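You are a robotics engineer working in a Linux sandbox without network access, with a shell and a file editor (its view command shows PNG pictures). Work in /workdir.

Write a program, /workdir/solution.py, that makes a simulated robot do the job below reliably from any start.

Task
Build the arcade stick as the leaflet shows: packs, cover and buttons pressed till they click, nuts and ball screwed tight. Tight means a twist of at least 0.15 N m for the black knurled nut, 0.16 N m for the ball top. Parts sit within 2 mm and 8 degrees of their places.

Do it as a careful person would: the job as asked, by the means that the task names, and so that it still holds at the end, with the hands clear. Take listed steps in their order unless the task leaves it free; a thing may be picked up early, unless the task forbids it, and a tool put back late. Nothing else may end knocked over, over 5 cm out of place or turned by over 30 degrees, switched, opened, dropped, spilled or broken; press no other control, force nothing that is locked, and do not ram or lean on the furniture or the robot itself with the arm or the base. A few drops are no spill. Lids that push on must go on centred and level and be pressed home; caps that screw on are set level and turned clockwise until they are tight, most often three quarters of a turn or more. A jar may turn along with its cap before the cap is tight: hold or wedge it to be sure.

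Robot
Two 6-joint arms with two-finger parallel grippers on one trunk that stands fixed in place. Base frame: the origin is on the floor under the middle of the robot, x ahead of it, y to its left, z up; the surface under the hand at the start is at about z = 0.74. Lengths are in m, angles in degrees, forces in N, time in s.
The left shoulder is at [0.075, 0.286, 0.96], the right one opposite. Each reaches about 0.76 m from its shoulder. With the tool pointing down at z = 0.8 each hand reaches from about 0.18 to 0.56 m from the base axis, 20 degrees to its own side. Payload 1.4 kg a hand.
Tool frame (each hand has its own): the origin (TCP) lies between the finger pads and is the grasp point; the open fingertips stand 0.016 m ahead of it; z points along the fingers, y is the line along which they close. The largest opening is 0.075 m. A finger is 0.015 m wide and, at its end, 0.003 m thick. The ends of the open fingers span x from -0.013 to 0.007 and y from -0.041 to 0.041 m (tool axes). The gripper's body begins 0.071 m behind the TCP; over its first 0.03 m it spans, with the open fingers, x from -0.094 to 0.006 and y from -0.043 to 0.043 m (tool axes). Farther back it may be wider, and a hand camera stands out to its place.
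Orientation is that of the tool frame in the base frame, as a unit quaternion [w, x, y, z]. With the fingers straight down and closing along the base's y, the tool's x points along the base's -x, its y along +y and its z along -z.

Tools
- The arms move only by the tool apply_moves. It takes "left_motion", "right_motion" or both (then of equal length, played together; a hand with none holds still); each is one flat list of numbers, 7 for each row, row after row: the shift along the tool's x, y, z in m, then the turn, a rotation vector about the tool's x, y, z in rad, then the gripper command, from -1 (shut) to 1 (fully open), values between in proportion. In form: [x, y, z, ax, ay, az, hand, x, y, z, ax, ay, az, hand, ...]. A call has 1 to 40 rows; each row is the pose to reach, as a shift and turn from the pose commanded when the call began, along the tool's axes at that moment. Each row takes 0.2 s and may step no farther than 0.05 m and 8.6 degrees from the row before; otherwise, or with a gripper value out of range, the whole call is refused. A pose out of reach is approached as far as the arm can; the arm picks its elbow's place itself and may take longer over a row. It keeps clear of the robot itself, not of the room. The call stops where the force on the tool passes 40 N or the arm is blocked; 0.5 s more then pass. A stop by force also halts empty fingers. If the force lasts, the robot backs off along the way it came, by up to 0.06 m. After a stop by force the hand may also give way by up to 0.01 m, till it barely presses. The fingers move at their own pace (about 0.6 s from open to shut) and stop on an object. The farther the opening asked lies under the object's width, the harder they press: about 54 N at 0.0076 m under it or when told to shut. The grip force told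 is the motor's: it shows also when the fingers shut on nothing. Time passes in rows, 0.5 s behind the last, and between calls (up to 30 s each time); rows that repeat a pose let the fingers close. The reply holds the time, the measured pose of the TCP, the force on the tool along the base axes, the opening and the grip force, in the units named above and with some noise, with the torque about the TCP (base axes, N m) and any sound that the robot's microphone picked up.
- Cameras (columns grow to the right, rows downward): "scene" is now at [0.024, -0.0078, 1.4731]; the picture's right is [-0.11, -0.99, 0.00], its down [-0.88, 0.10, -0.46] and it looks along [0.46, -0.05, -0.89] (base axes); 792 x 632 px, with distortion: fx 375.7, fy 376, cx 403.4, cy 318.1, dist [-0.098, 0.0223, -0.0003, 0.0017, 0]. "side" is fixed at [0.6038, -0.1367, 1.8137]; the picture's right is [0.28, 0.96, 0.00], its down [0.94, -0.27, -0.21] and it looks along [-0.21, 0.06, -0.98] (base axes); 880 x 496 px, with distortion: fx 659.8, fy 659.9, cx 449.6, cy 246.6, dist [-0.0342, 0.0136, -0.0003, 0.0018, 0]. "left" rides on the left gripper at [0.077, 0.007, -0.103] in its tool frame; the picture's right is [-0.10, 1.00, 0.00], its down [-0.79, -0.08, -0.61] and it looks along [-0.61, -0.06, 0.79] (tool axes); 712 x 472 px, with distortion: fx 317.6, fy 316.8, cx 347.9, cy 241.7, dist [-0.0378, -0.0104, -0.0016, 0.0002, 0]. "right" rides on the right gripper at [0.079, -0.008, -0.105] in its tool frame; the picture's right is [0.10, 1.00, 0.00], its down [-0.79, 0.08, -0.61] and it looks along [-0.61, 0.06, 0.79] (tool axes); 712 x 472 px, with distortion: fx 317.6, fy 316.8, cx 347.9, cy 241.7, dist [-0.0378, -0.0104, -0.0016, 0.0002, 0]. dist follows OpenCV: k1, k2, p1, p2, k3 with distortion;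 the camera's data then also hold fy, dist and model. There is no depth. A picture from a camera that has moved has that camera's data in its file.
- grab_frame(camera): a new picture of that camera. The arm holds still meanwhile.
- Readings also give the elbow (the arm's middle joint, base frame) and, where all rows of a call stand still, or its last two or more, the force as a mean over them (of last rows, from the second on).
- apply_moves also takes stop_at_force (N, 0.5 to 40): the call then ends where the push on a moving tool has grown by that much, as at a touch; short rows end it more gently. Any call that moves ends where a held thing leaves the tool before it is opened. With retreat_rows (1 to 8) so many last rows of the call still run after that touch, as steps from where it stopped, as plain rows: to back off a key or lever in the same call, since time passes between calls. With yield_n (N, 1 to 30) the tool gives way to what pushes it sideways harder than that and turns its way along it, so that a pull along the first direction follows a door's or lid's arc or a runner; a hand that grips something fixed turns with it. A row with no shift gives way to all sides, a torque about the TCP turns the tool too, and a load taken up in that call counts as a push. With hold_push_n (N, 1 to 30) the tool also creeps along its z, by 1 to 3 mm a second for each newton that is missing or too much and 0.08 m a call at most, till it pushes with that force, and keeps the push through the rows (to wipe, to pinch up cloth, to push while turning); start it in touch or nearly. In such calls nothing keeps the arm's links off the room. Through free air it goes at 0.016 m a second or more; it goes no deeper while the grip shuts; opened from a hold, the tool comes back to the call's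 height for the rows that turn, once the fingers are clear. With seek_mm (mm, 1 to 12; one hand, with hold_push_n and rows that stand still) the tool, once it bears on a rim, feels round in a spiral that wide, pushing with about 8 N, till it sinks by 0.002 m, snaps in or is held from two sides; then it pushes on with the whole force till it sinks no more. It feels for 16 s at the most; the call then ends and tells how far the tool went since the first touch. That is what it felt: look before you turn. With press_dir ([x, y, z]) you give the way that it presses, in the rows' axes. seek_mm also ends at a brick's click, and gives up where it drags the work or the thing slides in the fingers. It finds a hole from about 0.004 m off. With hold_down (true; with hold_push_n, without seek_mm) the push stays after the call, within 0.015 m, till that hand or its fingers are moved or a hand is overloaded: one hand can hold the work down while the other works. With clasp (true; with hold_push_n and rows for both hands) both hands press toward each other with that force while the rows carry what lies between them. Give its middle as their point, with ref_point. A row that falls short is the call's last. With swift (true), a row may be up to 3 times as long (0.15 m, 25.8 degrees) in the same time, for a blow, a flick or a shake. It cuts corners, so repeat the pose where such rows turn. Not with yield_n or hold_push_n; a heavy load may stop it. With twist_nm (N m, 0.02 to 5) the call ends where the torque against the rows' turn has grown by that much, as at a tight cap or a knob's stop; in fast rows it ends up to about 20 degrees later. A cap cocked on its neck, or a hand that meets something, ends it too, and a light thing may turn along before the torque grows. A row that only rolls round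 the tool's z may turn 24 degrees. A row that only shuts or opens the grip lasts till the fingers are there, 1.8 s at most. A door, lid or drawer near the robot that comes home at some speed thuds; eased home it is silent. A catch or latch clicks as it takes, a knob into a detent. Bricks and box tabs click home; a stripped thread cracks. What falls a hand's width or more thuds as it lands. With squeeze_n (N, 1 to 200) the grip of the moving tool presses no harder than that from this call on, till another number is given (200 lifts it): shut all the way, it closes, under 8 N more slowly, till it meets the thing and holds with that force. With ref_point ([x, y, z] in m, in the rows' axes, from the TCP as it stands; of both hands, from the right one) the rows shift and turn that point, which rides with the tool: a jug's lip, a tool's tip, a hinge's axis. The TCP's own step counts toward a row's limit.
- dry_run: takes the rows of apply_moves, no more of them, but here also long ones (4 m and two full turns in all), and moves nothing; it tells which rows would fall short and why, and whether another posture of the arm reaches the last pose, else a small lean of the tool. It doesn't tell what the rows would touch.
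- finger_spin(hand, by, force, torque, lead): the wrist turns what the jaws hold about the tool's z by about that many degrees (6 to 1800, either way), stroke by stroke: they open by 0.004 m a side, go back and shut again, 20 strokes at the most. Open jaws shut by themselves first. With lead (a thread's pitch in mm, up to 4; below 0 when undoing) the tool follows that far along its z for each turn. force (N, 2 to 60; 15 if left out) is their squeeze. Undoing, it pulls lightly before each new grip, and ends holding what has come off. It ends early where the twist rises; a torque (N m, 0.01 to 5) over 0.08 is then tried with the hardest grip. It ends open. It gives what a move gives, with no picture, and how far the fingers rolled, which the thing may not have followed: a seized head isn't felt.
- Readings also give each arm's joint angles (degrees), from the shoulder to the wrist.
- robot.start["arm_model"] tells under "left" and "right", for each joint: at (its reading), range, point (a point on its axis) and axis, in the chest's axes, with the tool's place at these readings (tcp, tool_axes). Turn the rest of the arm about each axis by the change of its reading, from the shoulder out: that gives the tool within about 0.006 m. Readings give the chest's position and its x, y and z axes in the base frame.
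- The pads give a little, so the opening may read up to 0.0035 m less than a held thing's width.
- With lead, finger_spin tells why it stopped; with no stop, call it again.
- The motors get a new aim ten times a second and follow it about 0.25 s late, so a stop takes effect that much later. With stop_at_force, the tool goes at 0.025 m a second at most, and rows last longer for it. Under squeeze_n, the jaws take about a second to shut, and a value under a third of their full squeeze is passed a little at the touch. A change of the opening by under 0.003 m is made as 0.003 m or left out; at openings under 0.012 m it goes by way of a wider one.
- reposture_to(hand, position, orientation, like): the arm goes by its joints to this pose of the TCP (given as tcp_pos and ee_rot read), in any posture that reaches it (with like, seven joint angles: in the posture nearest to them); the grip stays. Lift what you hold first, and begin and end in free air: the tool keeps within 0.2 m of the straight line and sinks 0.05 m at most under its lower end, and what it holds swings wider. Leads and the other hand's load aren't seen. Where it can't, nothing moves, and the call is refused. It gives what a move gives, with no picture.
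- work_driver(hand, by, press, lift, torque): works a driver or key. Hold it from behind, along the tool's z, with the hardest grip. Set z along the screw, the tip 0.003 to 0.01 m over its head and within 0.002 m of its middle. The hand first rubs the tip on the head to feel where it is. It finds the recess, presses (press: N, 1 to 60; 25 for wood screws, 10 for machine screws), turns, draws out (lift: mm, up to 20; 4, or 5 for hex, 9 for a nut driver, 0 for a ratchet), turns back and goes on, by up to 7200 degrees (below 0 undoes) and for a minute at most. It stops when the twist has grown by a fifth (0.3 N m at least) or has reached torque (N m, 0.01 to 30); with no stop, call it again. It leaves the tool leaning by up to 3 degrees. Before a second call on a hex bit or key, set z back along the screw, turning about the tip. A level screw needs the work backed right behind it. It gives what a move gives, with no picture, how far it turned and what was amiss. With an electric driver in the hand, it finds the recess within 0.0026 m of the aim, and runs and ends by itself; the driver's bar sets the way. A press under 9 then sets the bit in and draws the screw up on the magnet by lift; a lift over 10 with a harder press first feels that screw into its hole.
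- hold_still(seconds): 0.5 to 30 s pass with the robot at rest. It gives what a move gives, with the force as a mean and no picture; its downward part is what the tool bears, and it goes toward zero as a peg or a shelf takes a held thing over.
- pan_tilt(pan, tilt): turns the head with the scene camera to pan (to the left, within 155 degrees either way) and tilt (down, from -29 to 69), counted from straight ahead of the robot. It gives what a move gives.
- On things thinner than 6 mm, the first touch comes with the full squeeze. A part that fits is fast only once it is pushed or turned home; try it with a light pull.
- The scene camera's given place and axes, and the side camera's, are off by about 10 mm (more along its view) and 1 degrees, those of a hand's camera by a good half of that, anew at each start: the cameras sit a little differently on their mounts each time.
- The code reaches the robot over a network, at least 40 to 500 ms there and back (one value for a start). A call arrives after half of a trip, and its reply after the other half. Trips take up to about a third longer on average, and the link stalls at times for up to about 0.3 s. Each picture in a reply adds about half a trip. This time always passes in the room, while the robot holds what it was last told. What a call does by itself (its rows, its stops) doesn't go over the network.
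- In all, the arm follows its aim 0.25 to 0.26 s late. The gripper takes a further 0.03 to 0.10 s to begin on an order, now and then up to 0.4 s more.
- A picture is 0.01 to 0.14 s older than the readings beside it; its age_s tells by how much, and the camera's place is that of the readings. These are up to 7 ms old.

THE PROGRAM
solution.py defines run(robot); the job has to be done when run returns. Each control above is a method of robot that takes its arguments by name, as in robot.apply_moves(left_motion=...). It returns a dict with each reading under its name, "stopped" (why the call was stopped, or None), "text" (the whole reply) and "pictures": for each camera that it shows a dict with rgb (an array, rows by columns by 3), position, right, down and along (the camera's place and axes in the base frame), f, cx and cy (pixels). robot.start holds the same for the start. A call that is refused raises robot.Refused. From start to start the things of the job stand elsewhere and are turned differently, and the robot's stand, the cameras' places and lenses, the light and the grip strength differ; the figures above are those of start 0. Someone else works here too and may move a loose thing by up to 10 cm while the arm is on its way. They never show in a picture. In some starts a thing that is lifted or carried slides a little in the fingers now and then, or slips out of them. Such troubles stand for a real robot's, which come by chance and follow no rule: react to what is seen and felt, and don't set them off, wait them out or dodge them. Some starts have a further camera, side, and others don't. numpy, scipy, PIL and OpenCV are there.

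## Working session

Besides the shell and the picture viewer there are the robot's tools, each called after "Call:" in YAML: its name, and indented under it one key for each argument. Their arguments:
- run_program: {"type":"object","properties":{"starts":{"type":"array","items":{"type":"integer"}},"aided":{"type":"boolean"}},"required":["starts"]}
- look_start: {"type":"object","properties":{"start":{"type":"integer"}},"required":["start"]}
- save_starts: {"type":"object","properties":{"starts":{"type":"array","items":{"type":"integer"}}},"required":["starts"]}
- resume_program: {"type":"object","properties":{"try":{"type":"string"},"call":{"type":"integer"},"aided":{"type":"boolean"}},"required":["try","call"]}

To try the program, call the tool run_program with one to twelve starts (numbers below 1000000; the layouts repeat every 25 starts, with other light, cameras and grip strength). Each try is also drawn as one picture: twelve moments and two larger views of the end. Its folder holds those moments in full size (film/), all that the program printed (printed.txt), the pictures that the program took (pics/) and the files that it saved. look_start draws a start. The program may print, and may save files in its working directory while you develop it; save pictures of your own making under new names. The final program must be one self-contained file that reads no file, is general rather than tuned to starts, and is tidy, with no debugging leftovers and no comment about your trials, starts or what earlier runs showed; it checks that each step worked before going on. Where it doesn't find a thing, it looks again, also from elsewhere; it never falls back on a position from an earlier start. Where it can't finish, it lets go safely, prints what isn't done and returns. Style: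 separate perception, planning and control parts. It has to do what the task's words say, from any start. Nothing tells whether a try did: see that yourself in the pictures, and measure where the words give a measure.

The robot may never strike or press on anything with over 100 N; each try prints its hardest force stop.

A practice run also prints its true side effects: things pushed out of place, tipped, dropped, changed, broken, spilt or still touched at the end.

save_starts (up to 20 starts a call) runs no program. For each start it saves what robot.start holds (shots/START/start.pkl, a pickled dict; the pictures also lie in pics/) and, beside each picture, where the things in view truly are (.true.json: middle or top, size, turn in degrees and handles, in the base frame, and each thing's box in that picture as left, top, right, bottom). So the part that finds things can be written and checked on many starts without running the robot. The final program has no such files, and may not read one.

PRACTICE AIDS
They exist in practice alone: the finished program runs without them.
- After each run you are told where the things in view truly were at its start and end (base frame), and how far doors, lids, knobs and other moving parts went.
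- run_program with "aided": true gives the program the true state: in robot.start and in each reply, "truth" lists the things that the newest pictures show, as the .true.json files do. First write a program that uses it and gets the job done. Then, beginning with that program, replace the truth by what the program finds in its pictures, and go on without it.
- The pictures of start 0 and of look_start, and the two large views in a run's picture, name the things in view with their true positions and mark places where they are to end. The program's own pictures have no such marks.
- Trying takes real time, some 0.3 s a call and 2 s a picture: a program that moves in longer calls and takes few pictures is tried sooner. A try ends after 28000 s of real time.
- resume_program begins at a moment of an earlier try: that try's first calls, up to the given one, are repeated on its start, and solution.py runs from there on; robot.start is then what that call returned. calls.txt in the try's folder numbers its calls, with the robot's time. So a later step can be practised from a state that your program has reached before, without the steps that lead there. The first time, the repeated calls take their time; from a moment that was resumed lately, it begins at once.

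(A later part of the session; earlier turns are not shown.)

```bash
cd /workdir; cat src/j_control.py
```

```text
# ======================================================================================================================
# Control
# ======================================================================================================================

STIFFNESS = np.array([80, 80, 80, 10, 10, 10]) * DEG
FRICTION = np.array([0.27, 0.9, 0.58, 0.66, 0.58, 0.38])
SAG = np.array([0.0, 0.15, 0.08, 0.06, 0.0, 0.02])
BACKLASH = 0.14
ROW_SHIFT, ROW_TURN, SWIFT_TURN, ROWS_PER_CALL = 0.048, 8.4, 20.0, 40
SHAKE = np.array([1, -1, 1, 1, 1, 1]) * FRICTION
FULL_SQUEEZE, GENTLE_SQUEEZE, MOST_PUSH, LIGHT_PULL = 200, 14, 31, 5.5
FREE_AIR = 0.93


def shaken(postures, first, last):
    """Aims that swing round the postures by some times the joints' friction, so that the joints don't stick."""
    swings = np.linspace(first, last, len(postures)) * (-1) ** np.arange(len(postures))
    return postures - SAG + swings[:, None] * SHAKE


def settling(posture):
    """Aims that bring the joints to rest right on a posture."""
    return [*shaken(np.tile(posture, (10, 1)), 1.9, 0.7), posture - SAG]


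class Mishap(Exception):
    """Something did not go as planned, and the step has to be taken up again."""


class OutOfReach(Mishap):
    """No hand can get to where it would have to be."""


class Arm:
    """Drives one arm by its joints. They are soft and they stick, so where they are differs from their aim."""

    def __init__(self, robot, hand):
        self.robot, self.hand, self.clicks, self.trouble = robot, hand, 0, None
        self.read(robot.start)
        self.aim, self.aim_known, self.opening_aim, self.travel = self.joints, False, FULL_OPENING, np.zeros(6)

    def read(self, reply):
        """Takes the joint angles, and makes them finer by the tool's pose, which is told with more digits."""
        rough = np.delete(reply[f"{self.hand}_joint angles"], 2)
        rotation = Rotation.from_quat(np.roll(reply[f"{self.hand}_ee_rot"], -1)).as_matrix()
        miss = offset_of(pose(rotation, reply[f"{self.hand}_tcp_pos"]), chain(self.hand, rough)[0])
        weights = np.repeat([1 / 3e-5, 1 / 6e-4], 3)
        slopes = np.vstack([jacobian(self.hand, rough) * DEG * weights[:, None], np.eye(6) / 0.03])
        self.joints = rough + np.linalg.lstsq(slopes, np.r_[miss * weights, np.zeros(6)], rcond=None)[0]
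        self.opening, self.squeeze, self.force = (reply[f"{self.hand}_{name}"] for name in ("gripper_width", "grasp_force", "wrist_force"))
        self.reply = reply  # dev
        self.clicks += any(line.startswith("heard") and ("snap" in line or "click" in line)
                           for line in reply.get("text", "").splitlines())

    def rows(self, aims, openings, most_turn):
        """The aims with their openings, in steps that are short enough for a row."""
        rows = [np.r_[self.aim, self.opening_aim]]
        for aim, opening in zip(aims, openings):
            for count in itertools.count(1):
                steps = np.linspace(rows[-1][:6], aim, count + 1)
                tools = chain(self.hand, steps)[0]
                shifts, turns = gap(tools[:-1], tools[1:])
                if shifts.max() < ROW_SHIFT and max(turns.max(), 2 * abs(steps[1, 2] - steps[0, 2])) < most_turn:
                    break
            rows += [np.r_[step, np.clip(opening, 0, FULL_OPENING)] for step in steps[1:]]
        return np.array(rows[1:])

    def play(self, aims, opening=None, **options):
        """Goes through the aims with one opening, or with one for each; tells whether it got to the end."""
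        if not np.isfinite(aims).all():
            raise Mishap(f"a pose is out of the {self.hand} arm's reach")
        openings = np.broadcast_to(self.opening_aim if opening is None else opening, len(aims))
        rows = self.rows(aims, openings, SWIFT_TURN if options.get("swift") else ROW_TURN)
        for chunk in np.split(rows, range(ROWS_PER_CALL, len(rows), ROWS_PER_CALL)):
            steps = untwist(inverse(chain(self.hand, self.aim)[0]) @ chain(self.hand, chunk[:, :6])[0])
            motion, joints = np.c_[steps, 2 * chunk[:, 6] / FULL_OPENING - 1].ravel().tolist(), self.joints
            reply = self.robot.apply_moves(**{f"{self.hand}_motion": motion}, **options)
            self.read(reply)
            note("play", hand=self.hand, aims=chunk, joints=self.joints, options=options, text=self.reply["text"], stopped=self.reply["stopped"])  # dev
            self.aim, self.opening_aim = chunk[-1, :6], chunk[-1, 6]
            self.trouble = reply["stopped"] or "out of reach" * ("out of reach" in reply["text"])
            if self.trouble:
                self.aim, self.aim_known = self.joints, False
                return False
            for aim in chunk[:, :6]:
                joints, before = np.clip(joints, aim - FRICTION, aim + FRICTION), joints
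                self.travel = np.clip(self.travel + (joints - before) / BACKLASH, -1, 1)
        return True

    def follow(self, aims, opening=None, **options):
        if not self.play(aims, opening, **options):
            raise (OutOfReach if self.trouble == "out of reach" else Mishap)(f"the {self.hand} arm was stopped: {self.trouble}")

    def find_aim(self):
        """Aims at where the arm is. Rows build on the last aim, so that small errors add up; this command does not."""
        posture = np.clip(self.joints, JOINT_LIMITS[:, 0] + 1, JOINT_LIMITS[:, 1] - 1)
        tool = chain(self.hand, posture)[0]
        quaternion = np.roll(Rotation.from_matrix(tool[:3, :3]).as_quat(), 1)
        try:
            self.read(self.robot.reposture_to(hand=self.hand, position=place_of(tool).tolist(),
                                              orientation=quaternion.tolist(), like=np.insert(posture, 2, 0).tolist()))
        except self.robot.Refused as refusal:
            say("REFUSED", refusal)  # dev
            return
        note("find_aim", hand=self.hand, aims=posture[None], joints=self.joints, text=self.reply["text"], stopped=self.reply["stopped"])  # dev
        self.aim, self.aim_known = posture, True

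    def lead(self, postures):
        """The aims that pull the joints through the postures against their friction."""
        steps = np.diff(np.vstack([self.joints, postures]), axis=0)
        heading, aims = np.zeros(6), []
        for posture, step in zip(postures, steps):
            heading = np.clip(heading + step / 0.3, -1, 1)
            aims.append(posture - SAG + FRICTION * heading)
        return np.array(aims)

    def bearing(self, posture, force):
        """The aim at which the tool, held up at `posture`, pushes down with a force."""
        return posture - force * jacobian(self.hand, posture)[2] / STIFFNESS


class Hand:
    """An arm with its camera and its calibration: it moves the fingers to where they truly are to be."""

    def __init__(self, robot, name, world):
        self.robot, self.name, self.world = robot, name, world
        self.arm = Arm(robot, name)
        picture, tool = Picture(robot.start["pictures"][name]), chain(name, self.arm.joints)[0]
        self.calibration = Calibration(name, inverse(tool) @ picture.told)
        self.calibration.add_fingers(picture, fit_fingers(picture, tool, self.arm.opening))
        self.planner = Planner(world, self.calibration)
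        self.correction = np.eye(4)
        self.part, self.in_hand, self.surety, self.width = None, np.eye(4), 0.0, 0.0

    @property
    def tool(self):
        return self.correction @ self.calibration.tool(self.arm.joints, self.arm.travel)

    @property
    def load(self):
        """The pose of the held part."""
        return self.tool @ self.in_hand

    def joints_at(self, tools):
        return self.calibration.joints(inverse(self.correction) @ tools) - self.calibration.terms[12:18] * self.arm.travel

    def spheres(self, opening=0.0):
        spheres = hand_spheres(max(self.arm.opening, opening))
        if self.part is None:
            return spheres
        load = part_spheres(self.part.kind)
        return np.vstack([spheres, np.c_[carry(self.in_hand, load[:, :3]), load[:, 3]]])

    def hulls(self):
        return [carry(self.tool, hull) for hull in hand_hulls(self.arm.opening)]

    def look(self, case_in_doubt=False):
        """A picture with its camera's true pose. What it shows of the case also improves the calibration, unless the
        case turns out to have been pushed."""
        arm, calibration, world = self.arm, self.calibration, self.world
        picture = Picture(self.robot.grab_frame(camera=self.name)["pictures"][self.name])
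        self.correction = np.eye(4)
        picture.camera = self.tool @ calibration.mount()
        picture.free = picture.without(self.hulls(), 3)
        if self.part is not None:
            self.part.frame = self.load
        free = picture.without(world.hulls(unchecked=False, sunken=True), 4)
        fit = fit_case(picture, free, world.case) if len(calibration.sightings) > 2 else None
        if fit is None and len(calibration.sightings) < 6:
            fit = fit_case(picture, free, search_case(picture, free, world.case, 0.06, range(-6, 7, 3), (-0.015, 0, 0.015)))
        elif case_in_doubt:
            fit = fit_case(picture, picture.free, search_case(picture, picture.free, world.case, 0.06, range(-20, 21, 2)))
            pushed = fit and pushed_case(fit, world.case)
            if pushed is not None:
                world.move_case(pushed)
        predicted = picture.camera  # dev
        if fit is not None:
            camera, covariance = camera_from_case(picture, fit, world.case)
            calibration.add_camera(arm.joints, arm.travel, camera, covariance)
            expected = self.tool @ calibration.mount()
            picture.camera = nudged(expected, POSE_NOISE @ np.linalg.solve(POSE_NOISE + covariance, offset_of(camera, expected)))
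            self.correction = picture.camera @ inverse(expected)
        picture.tool = self.tool
        note("look", picture=picture, hand=self.name, joints=arm.joints, travel=arm.travel, predicted=predicted, opening=arm.opening, seen=fit and (camera, covariance, fit.support, fit.count))  # dev
        return picture

    # Moves ------------------------------------------------------------------------------------------------------------

    def go_by_joints(self, goal, opening=None):
        """A free move, over whatever lies between; it pauses at the corners so as not to cut them."""
        if not np.isfinite(goal).all():
            raise Mishap(f"a pose is out of the {self.name} arm's reach")
        if not self.arm.aim_known:
            self.arm.find_aim()
        self.correction = np.eye(4)
        self.world.raised_hands.pop(self.name, None)
        corners = self.planner.path(self.arm.joints, goal, self.spheres(opening or 0), self.part)
        self.arm.follow(np.repeat(corners, 2, 0), opening, swift=self.part is None)

    def go(self, tool, opening=None):
        self.go_by_joints(self.calibration.joints(tool), opening)

    def approach(self, tool, height, opening=None):
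        """A free move to that high over a pose, ready for fine work."""
        self.go_by_joints(self.planner.raised(self.calibration.joints(tool), height), opening)
        self.arm.find_aim()

    def is_parked(self):
        return abs(self.arm.joints - PARKED).max() < 5

    def park(self):
        if not self.is_parked():
            self.go_by_joints(PARKED)

    def glide(self, *goals, opening=None, step=7 * MM, settle=False):
        """A slow move in straight lines."""
        tools = [self.tool]
        for goal in goals:
            distance, angle = gap(tools[-1], goal)
            count = int(max(distance / step, angle / 5)) + 1
            tools += list(between(tools[-1], goal, np.arange(1, count + 1) / count))
        postures = self.joints_at(np.array(tools[1:]))
        aims = self.arm.lead(postures)
        self.arm.follow([*aims[:-1], *settling(postures[-1])] if settle else aims, opening)

    def come_down(self, tool, height, opening):
        """Comes down to a pose from that high over it, and makes sure that the fingers have got there."""
        for goals in ([moved(tool, height * Z), tool], [tool], [tool]):
            self.glide(*goals, opening=opening, settle=True)
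            miss = offset_of(self.tool, tool)[:3]
            say("at grasp", offset_of(self.tool, tool) / PU)  # dev
            if abs(miss[2]) < 1.5 * MM and norm(miss[:2]) < 2.5 * MM or norm(miss) > 8 * MM:
                break
            self.arm.find_aim()
        if max(norm(miss[:2]), miss[2], -miss[2] / 2) > 4 * MM:
            raise Mishap(f"something is in the way of the {self.name} hand")

    def rising(self, height):
        lifts = np.linspace(0, height, int(height / 0.012) + 2)[1:]
        return self.arm.lead(np.array([self.planner.raised(self.arm.joints, lift) for lift in lifts]))

    def rise(self, height=HOVER):
        self.arm.follow(self.rising(height))

    def grip(self, opening, **options):
        self.arm.play([self.arm.aim], opening, **options)

    # Handling a part --------------------------------------------------------------------------------------------------

    def pick(self, part, grasp):
        """Comes down from over a part, shuts on it, and lifts it. A rough grasp might squeeze the part out and away,
        so it shuts gently, and no farther than it must."""
        self.come_down(grasp.tool, 0.8 * HOVER, grasp.opening)
        in_hand = inverse(grasp.tool) @ part.frame
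        in_hand = moved(in_hand, (carry(inverse(self.tool), place_of(part.frame)) - place_of(in_hand)) * [1, 0, 1])
        self.in_hand, self.surety, self.width, part.views = in_hand, 0.0, grasp.width, []
        self.world.handled_kinds.add(part.kind)
        if grasp.is_rough:
            self.grip(grasp.width - 7 * MM, squeeze_n=GENTLE_SQUEEZE)
            if self.arm.squeeze < GENTLE_SQUEEZE / 2:
                self.grip(part.kind.widths.min() - 6 * MM)
            self.width = self.arm.opening + 1.5 * MM
        else:
            self.grip(0, squeeze_n=FULL_SQUEEZE)
        say("gripped", self.arm.opening, self.arm.squeeze, grasp.width)  # dev
        if not self.has_width() or self.arm.squeeze < GENTLE_SQUEEZE / 2:
            self.grip(grasp.opening)
            raise Mishap(f"the fingers missed the {part.kind.name}")
        self.part, part.state = part, "held"
        self.arm.follow(self.rising(HOVER), 0)

    def has_width(self):
        return -4.5 * MM < self.arm.opening - self.width < 2.5 * MM

    def check_hold(self):
        """Looks at how the part sits between the fingers; tells whether that is much as it was thought to."""
        if not self.has_width():
            raise Mishap(f"the {self.part.kind.name} has left the fingers")
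        before = self.in_hand
        self.in_hand, self.surety = fit_held(self.look(), self.part.kind, before, self.surety)
        distance, angle = gap(before, self.in_hand)
        return distance < 3 * MM and angle < 5

    def let_go(self, state, frame):
        part, self.part = self.part, None
        part.state, part.frame = state, frame
        self.grip(self.width + 2 * RELEASE_GAP)

    def lower(self, frame, top, bottom):
        """Shakes the held part down from one height over `frame` to another, so that it finds its way in."""
        postures = self.joints_at(moved(frame, np.outer(np.linspace(top, bottom, 16), Z)) @ inverse(self.in_hand))
        self.arm.follow([postures[0], *shaken(np.vstack([postures[:1]] * 4 + [postures]), 1.6, 1.6),
                         postures[-1] + 0.5 * FRICTION * np.sign(postures[-1] - postures[0])])

    def push(self, least, clicks):
        """Pushes down harder and harder till the arm has heard more than so many clicks, and eases off."""
        arm, touch = self.arm, self.arm.joints
        start = self.tool  # dev
        for force in [*np.arange(least, MOST_PUSH - 2, 5), MOST_PUSH]:
            if arm.clicks > clicks or not arm.play(np.linspace(arm.aim, arm.bearing(touch, force), 4)[1:]):
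                break
            say("push", force, offset_of(self.tool, start) / PU, arm.reply[self.name + "_wrist_force"])  # dev
        arm.play(np.linspace(arm.aim, (touch + arm.joints) / 2, 5)[1:])

    def is_held_down(self):
        """Tries whether the held part is fast: pulls a little farther each time, till the hand rises or feels the pull."""
        arm, start, height = self.arm, self.arm.joints, self.tool[2, 3]
        arm.play(self.rising(10 * MM))
        for _ in range(4):
            if self.tool[2, 3] < height + 7 * MM and arm.force[2] > -LIGHT_PULL:
                arm.play([self.planner.raised(arm.aim, 4 * MM)])
        fast = self.tool[2, 3] < height + 7 * MM
        say("pull", (self.tool[2, 3] - height) / MM, self.arm.reply[self.name + "_wrist_force"])  # dev
        if fast:
            arm.play(np.linspace(arm.aim, start, 3)[1:])
        return fast

    def wind(self, tools):
        """Turns the held part through the poses under a light push."""
        self.arm.play([self.arm.bearing(aim, 3) for aim in self.arm.lead(self.joints_at(tools))])

    def stroke(self, tools, thread):
        """Goes back through the poses with the fingers open, shuts them, and turns.

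        Gives the angle that the fingers turned, and whether the part withstood the twist.
        """
        arm, self.width = self.arm, thread.width * MM
        arm.find_aim()
        postures = self.joints_at(tools[np.linspace(0, len(tools) - 1, len(tools) // 4 + 2).round().astype(int)])
        back = postures[norm(postures - arm.joints).argmin()::-1]
        going, turning = np.split(arm.lead(np.vstack([back, postures[[0, 0]], postures])), [len(back) + 3])
        arm.follow([arm.aim, *going], [self.width + 2 * STROKE_GAP] * len(going) + [0], swift=True, squeeze_n=thread.squeeze)
        if not self.has_width():
            raise Mishap("the fingers missed what they were to turn")
        start = offset_of(self.tool, tools[0])[:3] / MM  # dev
        through = arm.play(turning, swift=True, twist_nm=thread.twist)
        angle = STROKE_STEP * gap(tools, self.tool)[1].argmin()
        say("stroke", angle, through, "lag", arm.aim - arm.joints, arm.reply[self.name + "_ft_torque"], arm.reply[self.name + "_wrist_force"], arm.opening, start, offset_of(self.tool, tools[-1])[:3] / MM)  # dev
        return angle, not through

    def recover(self):
        """Gets clear after a mishap. A part that is no longer between the fingers will have to be looked for."""
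        if self.part is not None:
            self.grip(0, squeeze_n=FULL_SQUEEZE)
            if not self.has_width():
                self.part.frame = self.load
                self.world.lose(self.part)
                self.part = None
        if self.part is None:
            self.grip(self.arm.opening + 2 * RELEASE_GAP)
        self.arm.play(self.rising(np.clip(FREE_AIR - self.tool[2, 3], 0, 0.045)))
```

```bash
cd /workdir; cat src/l_job.py; cat dev/x_drop2.py; cat /tmp/a9.py
```

```text
# ======================================================================================================================
# The job: building
# ======================================================================================================================

ATTEMPTS = 10
NUDGES = np.array([(1, 0, 0), (-1, 0, 0), (0, 1, 0), (0, -1, 0)]) * 0.8 * MM
SEATED_WITHIN = 2.5 * MM
LEAST_SURETY = 0.25


class Builder:
    def __init__(self, robot):
        self.robot, self.world = robot, World()
        self.crew = Crew(robot, self.world)
        self.scout = Scout(robot, self.world, self.crew)
        self.mounted, self.tries, self.nudges, self.is_upset = {}, Counter(), itertools.cycle(NUDGES), False

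    def route(self, part, step):
        return Route(self.world, self.crew.planners, part, step)

    # Getting a part into the hand -------------------------------------------------------------------------------------

    def take(self, part, route):
        """Hovers over the part and looks at it afresh till the grasp stands; gives the hand that took it, and the grasp."""
        kind, grasp = part.kind, route.grasp()
        for _ in range(4):
            if grasp is None:
                break
            hand = self.crew.use(grasp.hand)
            say("take", kind.name, grasp.hand, "cost %.1f" % grasp.cost, "lean %.0f" % angle_between(axis_of(grasp.tool), -Z), "width", grasp.width, "rough", grasp.is_rough)  # dev
            hand.approach(grasp.tool, HOVER, grasp.opening)
            planned, before = grasp, part.frame
            if not self.scout.is_still_there(hand.look(), part):
                raise Mishap(f"the {kind.name} is no longer where it was")
            grasp = planned.following(kind, before, part.frame) or route.grasp(favoured=planned)
            if grasp is not None and planned.is_like(grasp.hand, grasp.tool):
                self.world.failed_grasps.append(grasp)
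                hand.pick(part, grasp)
                self.world.failed_grasps.clear()
                return hand, grasp
        part.setbacks += 1
        raise Mishap(f"no hand can take the {kind.name}")

    def set_down(self, hand, route):
        choice = route.to_station(hand.name, inverse(hand.in_hand), hand.width)
        if not np.isfinite(choice.cost):
            choice = route.to_mat(hand.name, hand.spheres(hand.width + 2 * RELEASE_GAP))
        if not np.isfinite(choice.cost):
            raise Mishap(f"there is no room to set the {hand.part.kind.name} down")
        say("set down", place_of(choice.tool) / MM, "cost %.1f" % choice.cost, "lean %.0f" % angle_between(axis_of(choice.tool), -Z), "tilt %.0f" % angle_between(axis_of(choice.tool @ hand.in_hand), Z))  # dev
        hand.approach(choice.tool, 0.025)
        hand.glide(moved(choice.tool, -3 * MM * Z), step=4 * MM)
        hand.let_go("loose", hand.load)
        hand.rise()

    def empty_hands(self):
        hand = self.crew.holder()
        if hand is not None:
            self.crew.use(hand.name)
            self.set_down(hand, self.route(hand.part, next(step for step in LEAFLET_STEPS if step.kind is hand.part.kind)))

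    def fetch(self, step):
        """Gets a part for the step into a hand that can put it on its seat, if need be by way of the mat."""
        for _ in range(5):
            part = self.scout.locate(step.kind, self.world.case @ step.seat)
            route = self.route(part, step)
            hand, grasp = self.take(part, route)
            hand.check_hold()
            if not grasp.is_rough and (self.scout.show(hand) if step.kind is BALL else hand.surety > LEAST_SURETY):
                held = hand.name, inverse(hand.in_hand), hand.width
                cost = route.to_seat(*held).cost
                if cost < REGRASP_COST or cost < route.to_station(*held).cost:
                    return hand, route
            self.set_down(hand, route)
        raise Mishap(f"the {step.kind.name} could not be turned the right way")

    # Putting it on its seat -------------------------------------------------------------------------------------------

    def hover(self, hand, route, step):
        """Brings the part over its seat and sees how it sits in the fingers; gives the pose that it is to come down to."""
        for _ in range(3):
            choice = route.to_seat(hand.name, inverse(hand.in_hand), hand.width)
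            if not np.isfinite(choice.cost):
                break
            frame = moved(choice.tool @ hand.in_hand, -step.let_go * Z)
            say("hover", "cost %.1f" % choice.cost, "lean %.0f" % angle_between(axis_of(choice.tool), -Z))  # dev
            hand.approach(choice.tool, step.entry - step.let_go + 0.016)
            if hand.check_hold():
                return frame
        raise Mishap(f"the {step.kind.name} has slid in the fingers")

    def insert(self, hand, step, frame):
        """Lowers the held part into its seat; tells whether it went in."""
        fastening, heights, clicks = step.fastening, step.stages(), hand.arm.clicks
        for top, bottom in zip(heights, heights[1:]):
            hand.lower(frame, top, bottom)
            height = offset_of(hand.load, frame)[2]
            say("lowered", "to %.1f" % (bottom / MM), offset_of(hand.load, frame) / PU, hand.arm.reply[hand.name + "_wrist_force"])  # dev
            if height > bottom + 3.5 * MM:
                break
        if height > step.caught or not hand.has_width():
            return False
        if isinstance(fastening, Thread):
            hand.wind(hand.planner.first_stroke(hand.part, moved(frame, step.let_go * Z), hand.in_hand, hand.width + 2 * RELEASE_GAP))
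            return hand.is_held_down()
        if isinstance(fastening, Snap) and fastening.while_held:
            hand.push(fastening.force, clicks)
            return hand.arm.clicks > clicks
        return True

    def mount(self, step):
        hand, route = self.fetch(step)
        part, clicks = hand.part, hand.arm.clicks
        for nudge in (np.zeros(3), np.zeros(3), next(self.nudges)):
            frame = self.hover(hand, route, step)
            if self.insert(hand, step, moved(frame, nudge)):
                self.mounted[step], part.turned = part, 0.0
                hand.let_go("mounted", self.world.case @ step.seat)
                part.is_fast = isinstance(step.fastening, Snap) and hand.arm.clicks > clicks
                hand.rise(HOVER + step.entry / 2)
                return
            hand.rise(step.entry + 0.016 - offset_of(hand.load, frame)[2])
        raise Mishap(f"the {step.kind.name} did not go in")

    def unmount(self, step):
        part = self.mounted.pop(step)
        part.state, part.is_fast = "loose", False
        self.scout.inspect(part)

    # Making it fast ---------------------------------------------------------------------------------------------------

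    def press(self, part, step):
        """Presses on the part with the shut fingertips till it clicks."""
        hand, tool = self.crew.best(lambda hand: hand.planner.pressing_pose(part, hand.arm.joints), f"press the {part.kind.name}")
        clicks = hand.arm.clicks
        say("press", hand.name, "lean %.0f" % angle_between(axis_of(tool), -Z))  # dev
        hand.approach(tool, step.let_go + 12 * MM, 0)
        hand.glide(moved(tool, (step.let_go + 7 * MM) * Z), settle=True)
        hand.glide(moved(tool, (step.let_go - 9 * MM) * Z), step=4 * MM)
        hand.push(step.fastening.force, clicks)
        part.is_fast = hand.arm.clicks > clicks
        hand.rise()

    def screw(self, part, thread):
        """Turns the part down its thread, stroke by stroke, till it has withstood the twist again and again."""
        hand, tools = self.crew.best(lambda hand: hand.planner.best_stroke(part, thread), f"turn the {part.kind.name}")
        opening, stops = thread.width * MM + 2 * STROKE_GAP, 0
        say("screw", hand.name, "sweep", STROKE_STEP * (len(tools) - 1), "lean %.0f" % angle_between(axis_of(tools[0]), -Z))  # dev
        hand.approach(tools[0], 0.045, opening)
        hand.look()
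        hand.come_down(tools[0], 0.025, opening)
        while not part.is_fast and part.turned < 2 * thread.length:
            angle, withstood = hand.stroke(tools, thread)
            part.turned, stops = part.turned + angle, stops + 1 if withstood else 0
            part.is_fast = stops >= (2 if part.turned > 0.8 * thread.length else 5)
            watch(hand, part)  # dev
        hand.grip(opening)
        hand.rise(0.045)
        self.scout.check_case()

    def is_seated(self, part, within=SEATED_WITHIN):
        """Looks whether the part lies on its seat, and from elsewhere if that is not plain."""
        eyes = []
        for _ in range(3):
            picture = self.scout.face(place_of(part.frame), CLOSE_VIEW + 0.015, 45, eyes, part).look()
            eyes.append(picture.eye)
            if height_on_seat(picture, part) < within:
                return True
        return False

    # The steps --------------------------------------------------------------------------------------------------------

    def take_stock(self, step):
        """Finds out how things stand after a mishap."""
        self.empty_hands()
        self.scout.check_case()
        if step in self.mounted and not self.is_seated(self.mounted[step], step.caught):
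            self.unmount(step)
        if self.tries[step] % 3 == 0:
            self.scout.find_parts_afresh()

    def carry_out(self, step):
        """Does one step of the leaflet, or what is left of it after a mishap."""
        self.tries[step] += 1
        if self.tries[step] > 1:
            self.take_stock(step)
        if step not in self.mounted:
            self.mount(step)
        part = self.mounted[step]
        if isinstance(step.fastening, Thread):
            self.screw(part, step.fastening)
        for _ in range(2):
            if isinstance(step.fastening, Snap) and not part.is_fast:
                self.press(part, step)
        if not (part.is_fast if isinstance(step.fastening, Snap) else self.is_seated(part)):
            self.unmount(step)
            raise Mishap(f"the {part.kind.name} is not home on its seat")
        if step.fastening and not part.is_fast:
            print(f"not sure: the {part.kind.name} is down on its seat, but the fingers slip before it feels tight")

    def persist(self, action, *arguments):
        """Takes an action up again after each mishap; tells whether it got done."""
        for _ in range(ATTEMPTS):
            try:
                if self.is_upset:
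                    self.is_upset = False
                    self.crew.recover()
                action(*arguments)
                return True
            except (Mishap, self.robot.Refused, ValueError) as mishap:
                print(f"mishap: {mishap}")
                say("MISHAP", mishap, traceback.format_exc() if isinstance(mishap, ValueError) else "")  # dev
                self.is_upset = True
        return False

    def build(self):
        steps = list(LEAFLET_STEPS)
        if self.persist(self.scout.survey):
            while steps and self.persist(self.carry_out, steps[0]):
                steps.pop(0)
        self.persist(self.empty_hands)
        self.persist(self.crew.park)
        print("not done: " + ", ".join(step.kind.name for step in steps) if steps else "The arcade stick is built.")


def run(robot):
    Builder(robot).build()
ATTEMPTS=5
def main(robot):
    b=Builder(robot); W=b.world; rng=np.random.default_rng(START); b.persist(b.scout.survey)
    def cap():
        dump()
        if NCALL[0]>185: raise Capped()
    def truth(kind):
        if TRUTH[0]: say('  TRUTH',[(t['centre'],t['yaw'],t['tilt']) for t in TRUTH[0] if kind_of(t['name']) is kind])
    _take=Builder.take
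    def take(s,part,route):
        cap(); truth(part.kind); return _take(s,part,route)
    Builder.take=take
    def get(step):
        cap(); b.empty_hands(); b.fetch(step); say('GOT',step.kind.name); truth(step.kind)
    def ledge():
        say('===== LEDGE'); seat=W.case@LEAFLET_STEPS[4].seat
        nuts=sorted((p for p in W.loose_parts() if p.kind is NUT),key=lambda p:p.frame[0,3] if START%25 in (10,23) else p.frame[2,2]); say([place_of(p.frame) for p in nuts])
        for p in nuts[1:]: p.setbacks=99
        b.persist(get,LEAFLET_STEPS[4]); b.persist(b.empty_hands)
    def drop(k,lo,hi):
        step=LEAFLET_STEPS[k]; say('===== DROP',step.kind.name); b.persist(get,step); hand=b.crew.holder()
        if hand is None: return
        want=rng.uniform(lo,hi); n=20000; spots=np.array(b.route(hand.part,step).free_spots())
        A=tool_pose(np.zeros(3),rng.uniform(0,360,n),rng.uniform(-100,100,n))@turn(X,rng.normal(0,20,n)); F=A@hand.in_hand
        P=spots[rng.integers(len(spots),size=n)]+np.c_[np.zeros((n,2)),step.kind.shape.depth(F)+rng.uniform(.03,.06)]
        T=moved(A,P-place_of(F)); costs=abs(angle_between(axis_of(F),Z)-want)/5+np.where(abs(P[:,0]-.42)>.1,5,0)
        T,costs=hand.planner.cheapest_with_room(T,costs,hand.arm.joints,hand.spheres(.07),.008,hand.part)
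        def fall():
            hand.go(T[costs.argmin()]); part=hand.part; part.frame=hand.load; say('dropping at tilt %.0f'%angle_between(axis_of(part.frame),Z),place_of(part.frame))
            hand.part=None; W.lose(part); hand.grip(.075); hand.rise(.05)
        b.persist(fall); b.persist(get,step); b.persist(b.empty_hands)
    ledge(); drop(2,60,135)
exec(open('dev/state.py').read()); LOUD[0]=1
k=int(sys.argv[1])
for name,call,steps,kind in ([('023_start398',205,5,NUT),('025_start1023',41,0,NUT),('025_start1060',136,0,COVER),('025_start1148',129,0,COVER)],[('021_start385',140,4,NUT),('025_start1010',39,0,NUT),('025_start1010',162,0,COVER),('025_start1085',177,0,COVER)])[k]:
    r,W,PL=state(name,call,steps)
    f=[f for f in r.L if f['tag']=='fit' and f['call']<=call and f['kind']==kind.name and f['frame'][2,2]<.9][-1]['frame']
    W.parts=[p for p in W.parts if p.kind is not kind or p.state!='loose' or kind is NUT and gap(p.frame,f)[0]>.02]
    part=Part(kind,f); W.parts.append(part); W.handled_kinds.add(kind)
    print(name,kind.name,place_of(f)/MM,axis_of(f))
    for h in SIDES:
        t=time.process_time(); g=PL[h].rough_grasp(part)
        if np.isfinite(g.cost): print('   width',g.width,'off %.0f'%(90-angle_between(axis_of(g.tool,1),axis_of(f))),'lean %.0f'%angle_between(axis_of(g.tool),-Z),'cpu %.1f'%(time.process_time()-t),'part in tool',carry(inverse(g.tool),place_of(f))/MM)
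    g=Route(W,PL,part,[s for s in LEAFLET_STEPS if s.kind is kind][0]).grasp() if kind is COVER else None
    if g: print('  route',g.hand,g.is_rough,g.width,g.cost)
```

```bash
cd /workdir; cat src/d_things.py
```

```text
# ======================================================================================================================
# The hand and the things of the job (dimensions in mm)
# ======================================================================================================================

TABLE_TOP, MAT_TOP, WASHER_STAND_TOP, CASE_TOP, PLATE_TOP = 0.740, 0.748, 0.7567, 0.798, 0.800
FINGERTIP = 16 * MM
FINGER_RIDGE = np.array([[4.95, 2.79, 16.2], [5.09, 7.62, -11.25], [5.6, 22.1, -47.35]]) * MM
FINGER_BACK = np.array([[4.93, 0.06, 15.95], [-5.99, 0.1, 16.0], [-18.61, 0.08, 1.85], [-41.5, 1.57, -24.0]]) * MM


def finger_outline(opening):
    """The edges of the dark fingers that stand out against the room in the hand's own camera."""
    edges = []
    for side, (line, outward) in itertools.product((1, -1), ((FINGER_RIDGE, Y), (FINGER_BACK, -Y))):
        line = (line + opening / 2 * Y) * [1, side, 1]
        edges.append(edge_samples(line[:-1], line[1:], 2.5 * MM, outward=side * outward, tint=-BRIGHT, sort=MARK))
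    return Shape([], edges)


def hand_hulls(opening):
    """Convex pieces that cover the fingers and the gripper's body in the hand's own camera."""
    sections = [[(x, y, z) for x in (front, back) for y in (-0.3, thick)] for front, back, thick, z in
                ((5.3, -6.5, 3.1, 16.5), (5.5, -30, 7.9, -11), (9, -75, 30, -64))]
    fingers = [(np.vstack(sections[i:i + 2]) * MM + opening / 2 * Y) * [1, side, 1] for i in (0, 1) for side in (1, -1)]
    return fingers + [block(110, 130, -85, -58, at=(-43, 0)).corners]


def finger_spheres():
    """Spheres (x, y, z, radius) that fill the finger whose pad lies in the plane y = 0."""
    spheres, flared_base = [], [(-88, 17.5, -58, 7), (-87, 7, -59, 7), (-74, 13, -51, 10)]
    for z in (14.6, 11, 6, 0, -7, -15, -25, -37, -50, -62):
        radius = np.interp(z, (-53, -11, 16), (24.7, 7.6, 2.8)) / 2
        front, back = 6 - radius, np.interp(z, (-62, -41, 2, 16), (-82, -57, -19, -6.5)) + radius
        spheres += [(x, radius, z, radius) for x in np.linspace(back, front, int((front - back) / (radius + 2.5)) + 2)]
    return np.array(spheres + flared_base) * MM


FINGER_SPHERES = finger_spheres()
BODY_SPHERES = np.array([(x, y, -88, 21) for x in (-79, -56, -33, -10) for y in (-33, -11, 11, 33)]
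                        + [(-100, y, -70, 9) for y in (-40, -20, 0, 20, 40)]
                        + [(-44, 0, -125, 44), (-44, 0, -175, 47), (-44, 0, -235, 52), (15, 0, -120, 17),
                           (45, 0, -115, 17), (78, 0, -104, 28)]) * MM


def hand_spheres(opening):
    finger = FINGER_SPHERES + [0, opening / 2, 0, 0]
    return np.vstack([finger, finger * [1, -1, 1, 1], BODY_SPHERES])


LARGE_HOLES = [(-4, -8), (10, -45), (10, -82), (4, -119), (-42, -8), (-28, -45), (-28, -82), (-34, -119)]
SMALL_HOLES = [(62, -45), (62, -82), (62, -119)]
BATTERY_BAY, ENCODER_BAY, COVER_PLACE, LEVER_HOLE = (62, 103), (62, 48), (62, 76.5), (-28, 92)
STUDS = [(14, 92), (-70, 92)]

CASE_HOLES = ([circle(24) * 15 + at for at in LARGE_HOLES] + [circle(24) * 12 + at for at in SMALL_HOLES]
              + [rectangle(21.6, 21.6) + LEVER_HOLE, rectangle(14.5, 24.5) + BATTERY_BAY, rectangle(14.5, 21.5) + ENCODER_BAY])
PLATE_AREA = np.add([[-52, -27], [52, 27]], LEVER_HOLE) * MM
CASE_STRIPE, CASE_RIM = rectangle(2.1, 72) + (-75.8, -57.5), rectangle(95, 150)
CASE_FACE = Shape([], [*[mark(hole, 0, -BRIGHT, spacing=5) for hole in CASE_HOLES],
                       mark(CASE_STRIPE, 0, -Y, spacing=8), mark(CASE_RIM, 0, BRIGHT, spacing=8)])
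CASE_BODY = Shape([block(190, 300, -50, 0)])
CASE_STUDS = Shape([block(5, 5, 0, 12, at) for at in STUDS])
CASE_RAILS = [rectangle(20, 3) + (62, y) for y in (20, 133)]

# The bench, in the frame that the case has at first: the mat's and the table's outlines and what stands on them.
CASE_AREA, MAT_AREA, TABLE_AREA = np.array([[[-95, -150], [95, 150]], [[-176, -370], [124, 370]],
                                            [[-201, -555], [330, 485]]]) * MM
MAT = Shape([block(300, 740, -58, -50, (-26, 0))], tint=-BRIGHT, spacing=10)
TABLE = Shape([block(546, 1300, -100, -58, (72, -165))], spacing=100)
PEGS = Shape([block(6, 6, -50, -41, (-64, y)) for y in (195, 315)])
STAND_FOOT, STAND_PIN, STAND_POSE = Shape([rod(10, -50, -41.5)]), Shape([rod(5.5, -41.5, -37.5)]), shift(-0.064, 0.255)
CARD = Shape([block(12, 86, -50, -4, (120, 325))])
LEAFLET, LEAFLET_POSE = Shape([block(60, 424, -10, 305, (25, 0))], spacing=100), shift(0.135, 0, -0.05) @ turn(Y, 33)
LEAFLET_SIDES = Shape([], [edge_samples(level(rectangle(0, 212)[1:3], 5), level(rectangle(0, 212)[1:3], 90), 6 * MM,
                                        outward=[Y, -Y], tint=BRIGHT, sort=MARK)])
CHEST = Shape([block(320, 860, 800, 856), block(120, 120, 856, 1500)], spacing=100)
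SHOULDER, PARKED_ARM = Shape([rod(58, -100, 70)], spacing=100), Shape([rod(75, -80, 300)], spacing=100)
WHOLE_HAND = Shape([block(205, 125, -320, -60, (4, 0)), block(85, 95, -60, 16, (-32, 0))], spacing=100)


ANY_LEAN = np.arange(0, 360, 7.5)
CORNER_FIRST = np.add.outer([0, 90, 180, 270], np.arange(22.5, 68, 3.75)).ravel()


def pinch(bite, leans):
    """Poses of the tool whose fingertips pass the origin by `bite` mm, turned from pointing up by `leans`."""
    return turn(Y, leans) @ shift(0.3 * bite * MM, 0, bite * MM - FINGERTIP)


def pinches(height, bite, width, closings=np.eye(4), cost=0.0, leans=ANY_LEAN):
    """Grasps that shut on a point of a part's axis."""
    frames = shift(z=height * MM) @ products(closings, pinch(bite, leans))
    return [(frame, width * MM, cost) for frame in frames]


class Kind:
    """A sort of part: its shape, how it may be grasped, the spins that leave it as it was, and how it can rest."""

    def __init__(self, name, colour, shape, grasps, spins, rests, label=None, flips=np.eye(4)):
        self.name, self.colour, self.label, self.shape, self.rests = name, colour, label, shape, rests
        self.shape_over_case = shape.untinted() if colour in ("white", "black") else shape
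        self.period, self.is_round, self.is_large = 360 / spins, spins > 2, shape.radius > 0.04
        self.spins = products(flips, turn(Z, np.arange(spins) * self.period))
        frames, widths, costs = map(np.array, zip(*grasps))
        free = np.ones(len(frames), bool)
        for width in np.unique(widths):
            spheres, chosen = hand_spheres(width + 2 * MM), widths == width
            free[chosen] = (shape.distance(carry(frames[chosen], spheres[:, :3])) - spheres[:, 3]).min(1) > 0
        self.grasps, self.widths, self.costs = frames[free], widths[free], costs[free]

    def nearest_closings(self, directions):
        """For directions in the part's frame: the angle to the nearest in which a grasp shuts, and that grasp's width."""
        closings, first = np.unique(axis_of(products(self.spins, self.grasps), 1).round(3), axis=0, return_index=True)
        alignments = abs(directions @ unit(closings).T).clip(0, 1)
        return np.arccos(alignments.max(1)) / DEG, self.widths[first % len(self.widths)][alignments.argmax(1)]

    def turn_between(self, first, second):
        return gap(first @ self.spins, second)[1].min()


UPRIGHT, ON_END, ON_SIDE, UPSIDE_DOWN = np.eye(4), turn(Y, 90), turn(X, 90), turn(X, 180)
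BOTH_WAYS, CROSSWISE, FLATWISE = turn(Z, [0, 180]), turn(Z, [90, 270]), turn(X, [90, 270])
TINTS = {name: np.array(tint) / 2 for name, tint in dict(
    red=(1, -0.6, -0.4), orange=(0.8, 0, -0.8), yellow=(0.45, 0.45, -0.9), green=(-0.7, 1, -0.3),
    blue=(-0.8, 0, 0.8), purple=(0.25, -0.9, 0.65), white=2 * BRIGHT).items()}


def button(colour, hole):
    pieces = [lathe((hole - 1.5, -14.5), (hole - 0.35, -12.6), (hole - 0.35, 6.5)), rod(hole + 1.45, 6.5, 9.6),
              lathe((hole - 2.7, 9.6), (hole - 2.7, 12.6), (0.7 * hole - 2, 13.9), (2, 14.5))]
    grasps = pinches(8, 4, 2 * hole + 3) + pinches(8, 7, 2 * hole + 3, cost=-0.3)
    return Kind(f"{colour} button", colour, Shape(pieces, tint=TINTS[colour]), grasps, 24, [UPRIGHT, turn(Y, 85), UPSIDE_DOWN])


def pack(name, length, colour, stripe):
    shape = Shape([block(length - 0.3, 27.5, -9, 8.8)], [mark(rectangle(4, 11) + (length / 2 - 6.2, 0), 8.8, TINTS[stripe])],
                  TINTS[colour])
    grasps = (pinches(5, 3, 28, BOTH_WAYS) + pinches(5, 3, length, CROSSWISE, 0.5) + pinches(0, 4, 28, BOTH_WAYS, 0.5)
              + pinches(0, 4, length, CROSSWISE, 1) + pinches(0, 4, 18, FLATWISE, 1)
              + pinches(7.5, 1.5, length, CROSSWISE, 1, CORNER_FIRST))
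    return Kind(name, colour, shape, grasps, 1, [UPRIGHT, ON_SIDE, inverse(ON_SIDE), UPSIDE_DOWN], stripe)


def bore(radius, z, facing=1):
    return mark(circle(16) * radius, z, -BRIGHT, facing)


BALL_RADIUS = 17.5
BATTERY = pack("battery pack", 48, "blue", "red")
ENCODER = pack("encoder", 42, "purple", "white")
COVER = Kind("bay cover", "black",
             Shape([block(120.6, 41.8, -7, 6.9)], [mark(rectangle(57.3, 17.9), -7, 0 * BRIGHT, -1, 2)], spacing=4),
             [grasp for x in (0, -22, 22, -44, 44) for height, cost in ((2, 0), (-3, 2))
              for grasp in pinches(height, 4, 42, shift(x * MM), cost + (x / 40) ** 2)]
             + pinches(0, 4, 14, FLATWISE, 2), 2, [UPRIGHT, ON_END, ON_SIDE, UPSIDE_DOWN])
LEVER = Kind("lever unit", "grey",
             Shape([block(40, 40, -34.5, -8), block(104, 54, -8, -6), rod(4.55, -6, 25.3), rod(2.6, 25.3, 34.3)],
                   [mark(circle(12) * 3 + (x, 0), -6, -BRIGHT) for x in (-42, 42)], spacing=4),
             pinches(15, 9, 9, turn(Z, np.arange(0, 180, 15))) + pinches(-22, 6, 40, turn(Z, [0, 90]), 2),
             2, [UPRIGHT, turn(X, 75), turn(X, 121), turn(Y, 141)])
NUT = Kind("knurled nut", "black",
           Shape([rod(6, -7, -3), lathe((10.2, -3), (10.9, -2), (10.9, 6), (10.2, 7))], [bore(2.5, 7), bore(2.5, -7, -1)], -BRIGHT),
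           pinches(2, 5, 22) + pinches(2, 3, 22, cost=0.5) + pinches(3, 1.5, 22, cost=1.5, leans=CORNER_FIRST)
           + pinches(-0.5, 1.5, 22, cost=2.5, leans=CORNER_FIRST) + pinches(0, 2.5, 14, FLATWISE, 2, (0, 7.5)),
           24, [UPRIGHT, ON_END, turn(Y, 42), UPSIDE_DOWN])
SLEEVE = Kind("shaft sleeve", "white", Shape([rod(6.85, -14.5, 14.5)], [bore(4.8, 14.5), bore(4.8, -14.5, -1)]),
              pinches(5, 7, 14) + pinches(0, 4, 14, cost=0.5) + pinches(0, 1.5, 14, cost=1, leans=CORNER_FIRST)
              + pinches(0, 2, 29, FLATWISE, 2, (0, 7.5)),
              24, [UPRIGHT, ON_END], flips=turn(X, [0, 180]))
WASHER = Kind("dust washer", "black", Shape([rod(19, -1, 1)], [mark(circle(16) * 7.5, 1, 0 * BRIGHT)]),
              pinches(0, 3.5, 38) + pinches(0, -0.3, 38, cost=3), 24, [UPRIGHT])
BALL = Kind("ball top", "red", Shape([ball(BALL_RADIUS, -17.1)], tint=TINTS["red"]),
            pinches(0, 8, 35) + pinches(0, 4, 35, cost=1.5) + pinches(0, 8, 35, turn(X, [-40, -20, 20, 40]), 0.7), 24, [UPRIGHT, ON_END])
BUTTONS = {colour: button(colour, 15) for colour in ("red", "yellow", "green", "blue")}
BUTTONS.update({colour: button(colour, 12) for colour in ("white", "orange")})
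SEARCH_ORDER = [(BALL, BUTTONS["red"]), (BATTERY, BUTTONS["blue"]), (ENCODER,), (BUTTONS["green"],), (BUTTONS["yellow"],),
                (BUTTONS["orange"],), (COVER,), (BUTTONS["white"],), (LEVER,), (NUT, WASHER), (SLEEVE,)]
LOOKALIKES = [(BALL, BUTTONS["red"]), (BATTERY, BUTTONS["blue"]), (NUT, WASHER), (SLEEVE, BUTTONS["white"])]


@dataclass
class Snap:
    """A part that is pushed home till it clicks: while it is held, or afterwards with the fingertips."""
    force: float
    while_held: bool = False


@dataclass
class Thread:
    """A part that is screwed on by about `length` degrees, till it withstands `twist` (N m), a good way above tight.

    The fingers take it at `height` on its axis with `bite` (mm). Under `squeeze` they slip before the thread strips.
    """
    length: float
    twist: float
    height: float
    bite: float
    width: float
    squeeze: float


class Step:
    """One part's place on the case, and heights above that place in mm: coming down, the part meets its counterpart at
    `entry` and is safely in below `caught`; the hand aims as low as `lowest`, and lets go at `let_go`. The part may
    arrive tipped up by one of `tilts`."""

    def __init__(self, kind, at, z, entry, caught, lowest, let_go, fastening=None, yaw=0, tilts=(0,)):
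        self.kind, self.fastening, self.tilts = kind, fastening, tilts
        self.seat = shift(at[0] * MM, at[1] * MM, z * MM) @ turn(Z, yaw)
        self.entry, self.caught, self.lowest, self.let_go = entry * MM, caught * MM, lowest * MM, let_go * MM

    def stages(self):
        """The heights through which the part is lowered, with a check at each."""
        top = self.entry + 4 * MM
        return np.linspace(top, self.lowest, int((top - self.lowest) / (11.5 * MM)) + 2)

    def arrivals(self):
        """The poses in which the part may be let go, tipped about its near lower edge."""
        hinge = carry(self.seat, self.kind.shape.corners).min(0)
        return shift(z=self.let_go) @ about(hinge, turn(Y, np.negative(self.tilts))) @ self.seat


LEAFLET_STEPS = [
    Step(BATTERY, BATTERY_BAY, 1, 8, 12, 2, 0, Snap(12, while_held=True), yaw=90),
    Step(ENCODER, ENCODER_BAY, 1, 8, 12, 2, 0, Snap(12, while_held=True), yaw=90),
    Step(COVER, COVER_PLACE, 7, 10, 4.5, -2, 1, Snap(26), yaw=90, tilts=(0, 5, 10, 15)),
    Step(LEVER, LEVER_HOLE, 8, 27, 3.5, -3, 0),
    *[Step(NUT, at, 10, 9, 13, 2, 5, Thread(2200, 0.26, 2, 4, 22, 200)) for at in STUDS],
    Step(SLEEVE, LEVER_HOLE, 17, 40, 23, 10, 10),
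    Step(WASHER, LEVER_HOLE, 4, 29, 20, 7, 7),
    Step(BALL, LEVER_HOLE, 51, 9, 13, 2, 6, Thread(2200, 0.25, 2, 9, 35, 25)),
    *[Step(BUTTONS[colour], at, -6.5, 21, 14, 10, 10, Snap(14)) for colour, at in zip(
        "white orange white red yellow green blue green blue red yellow".split(), SMALL_HOLES + LARGE_HOLES)]]
```

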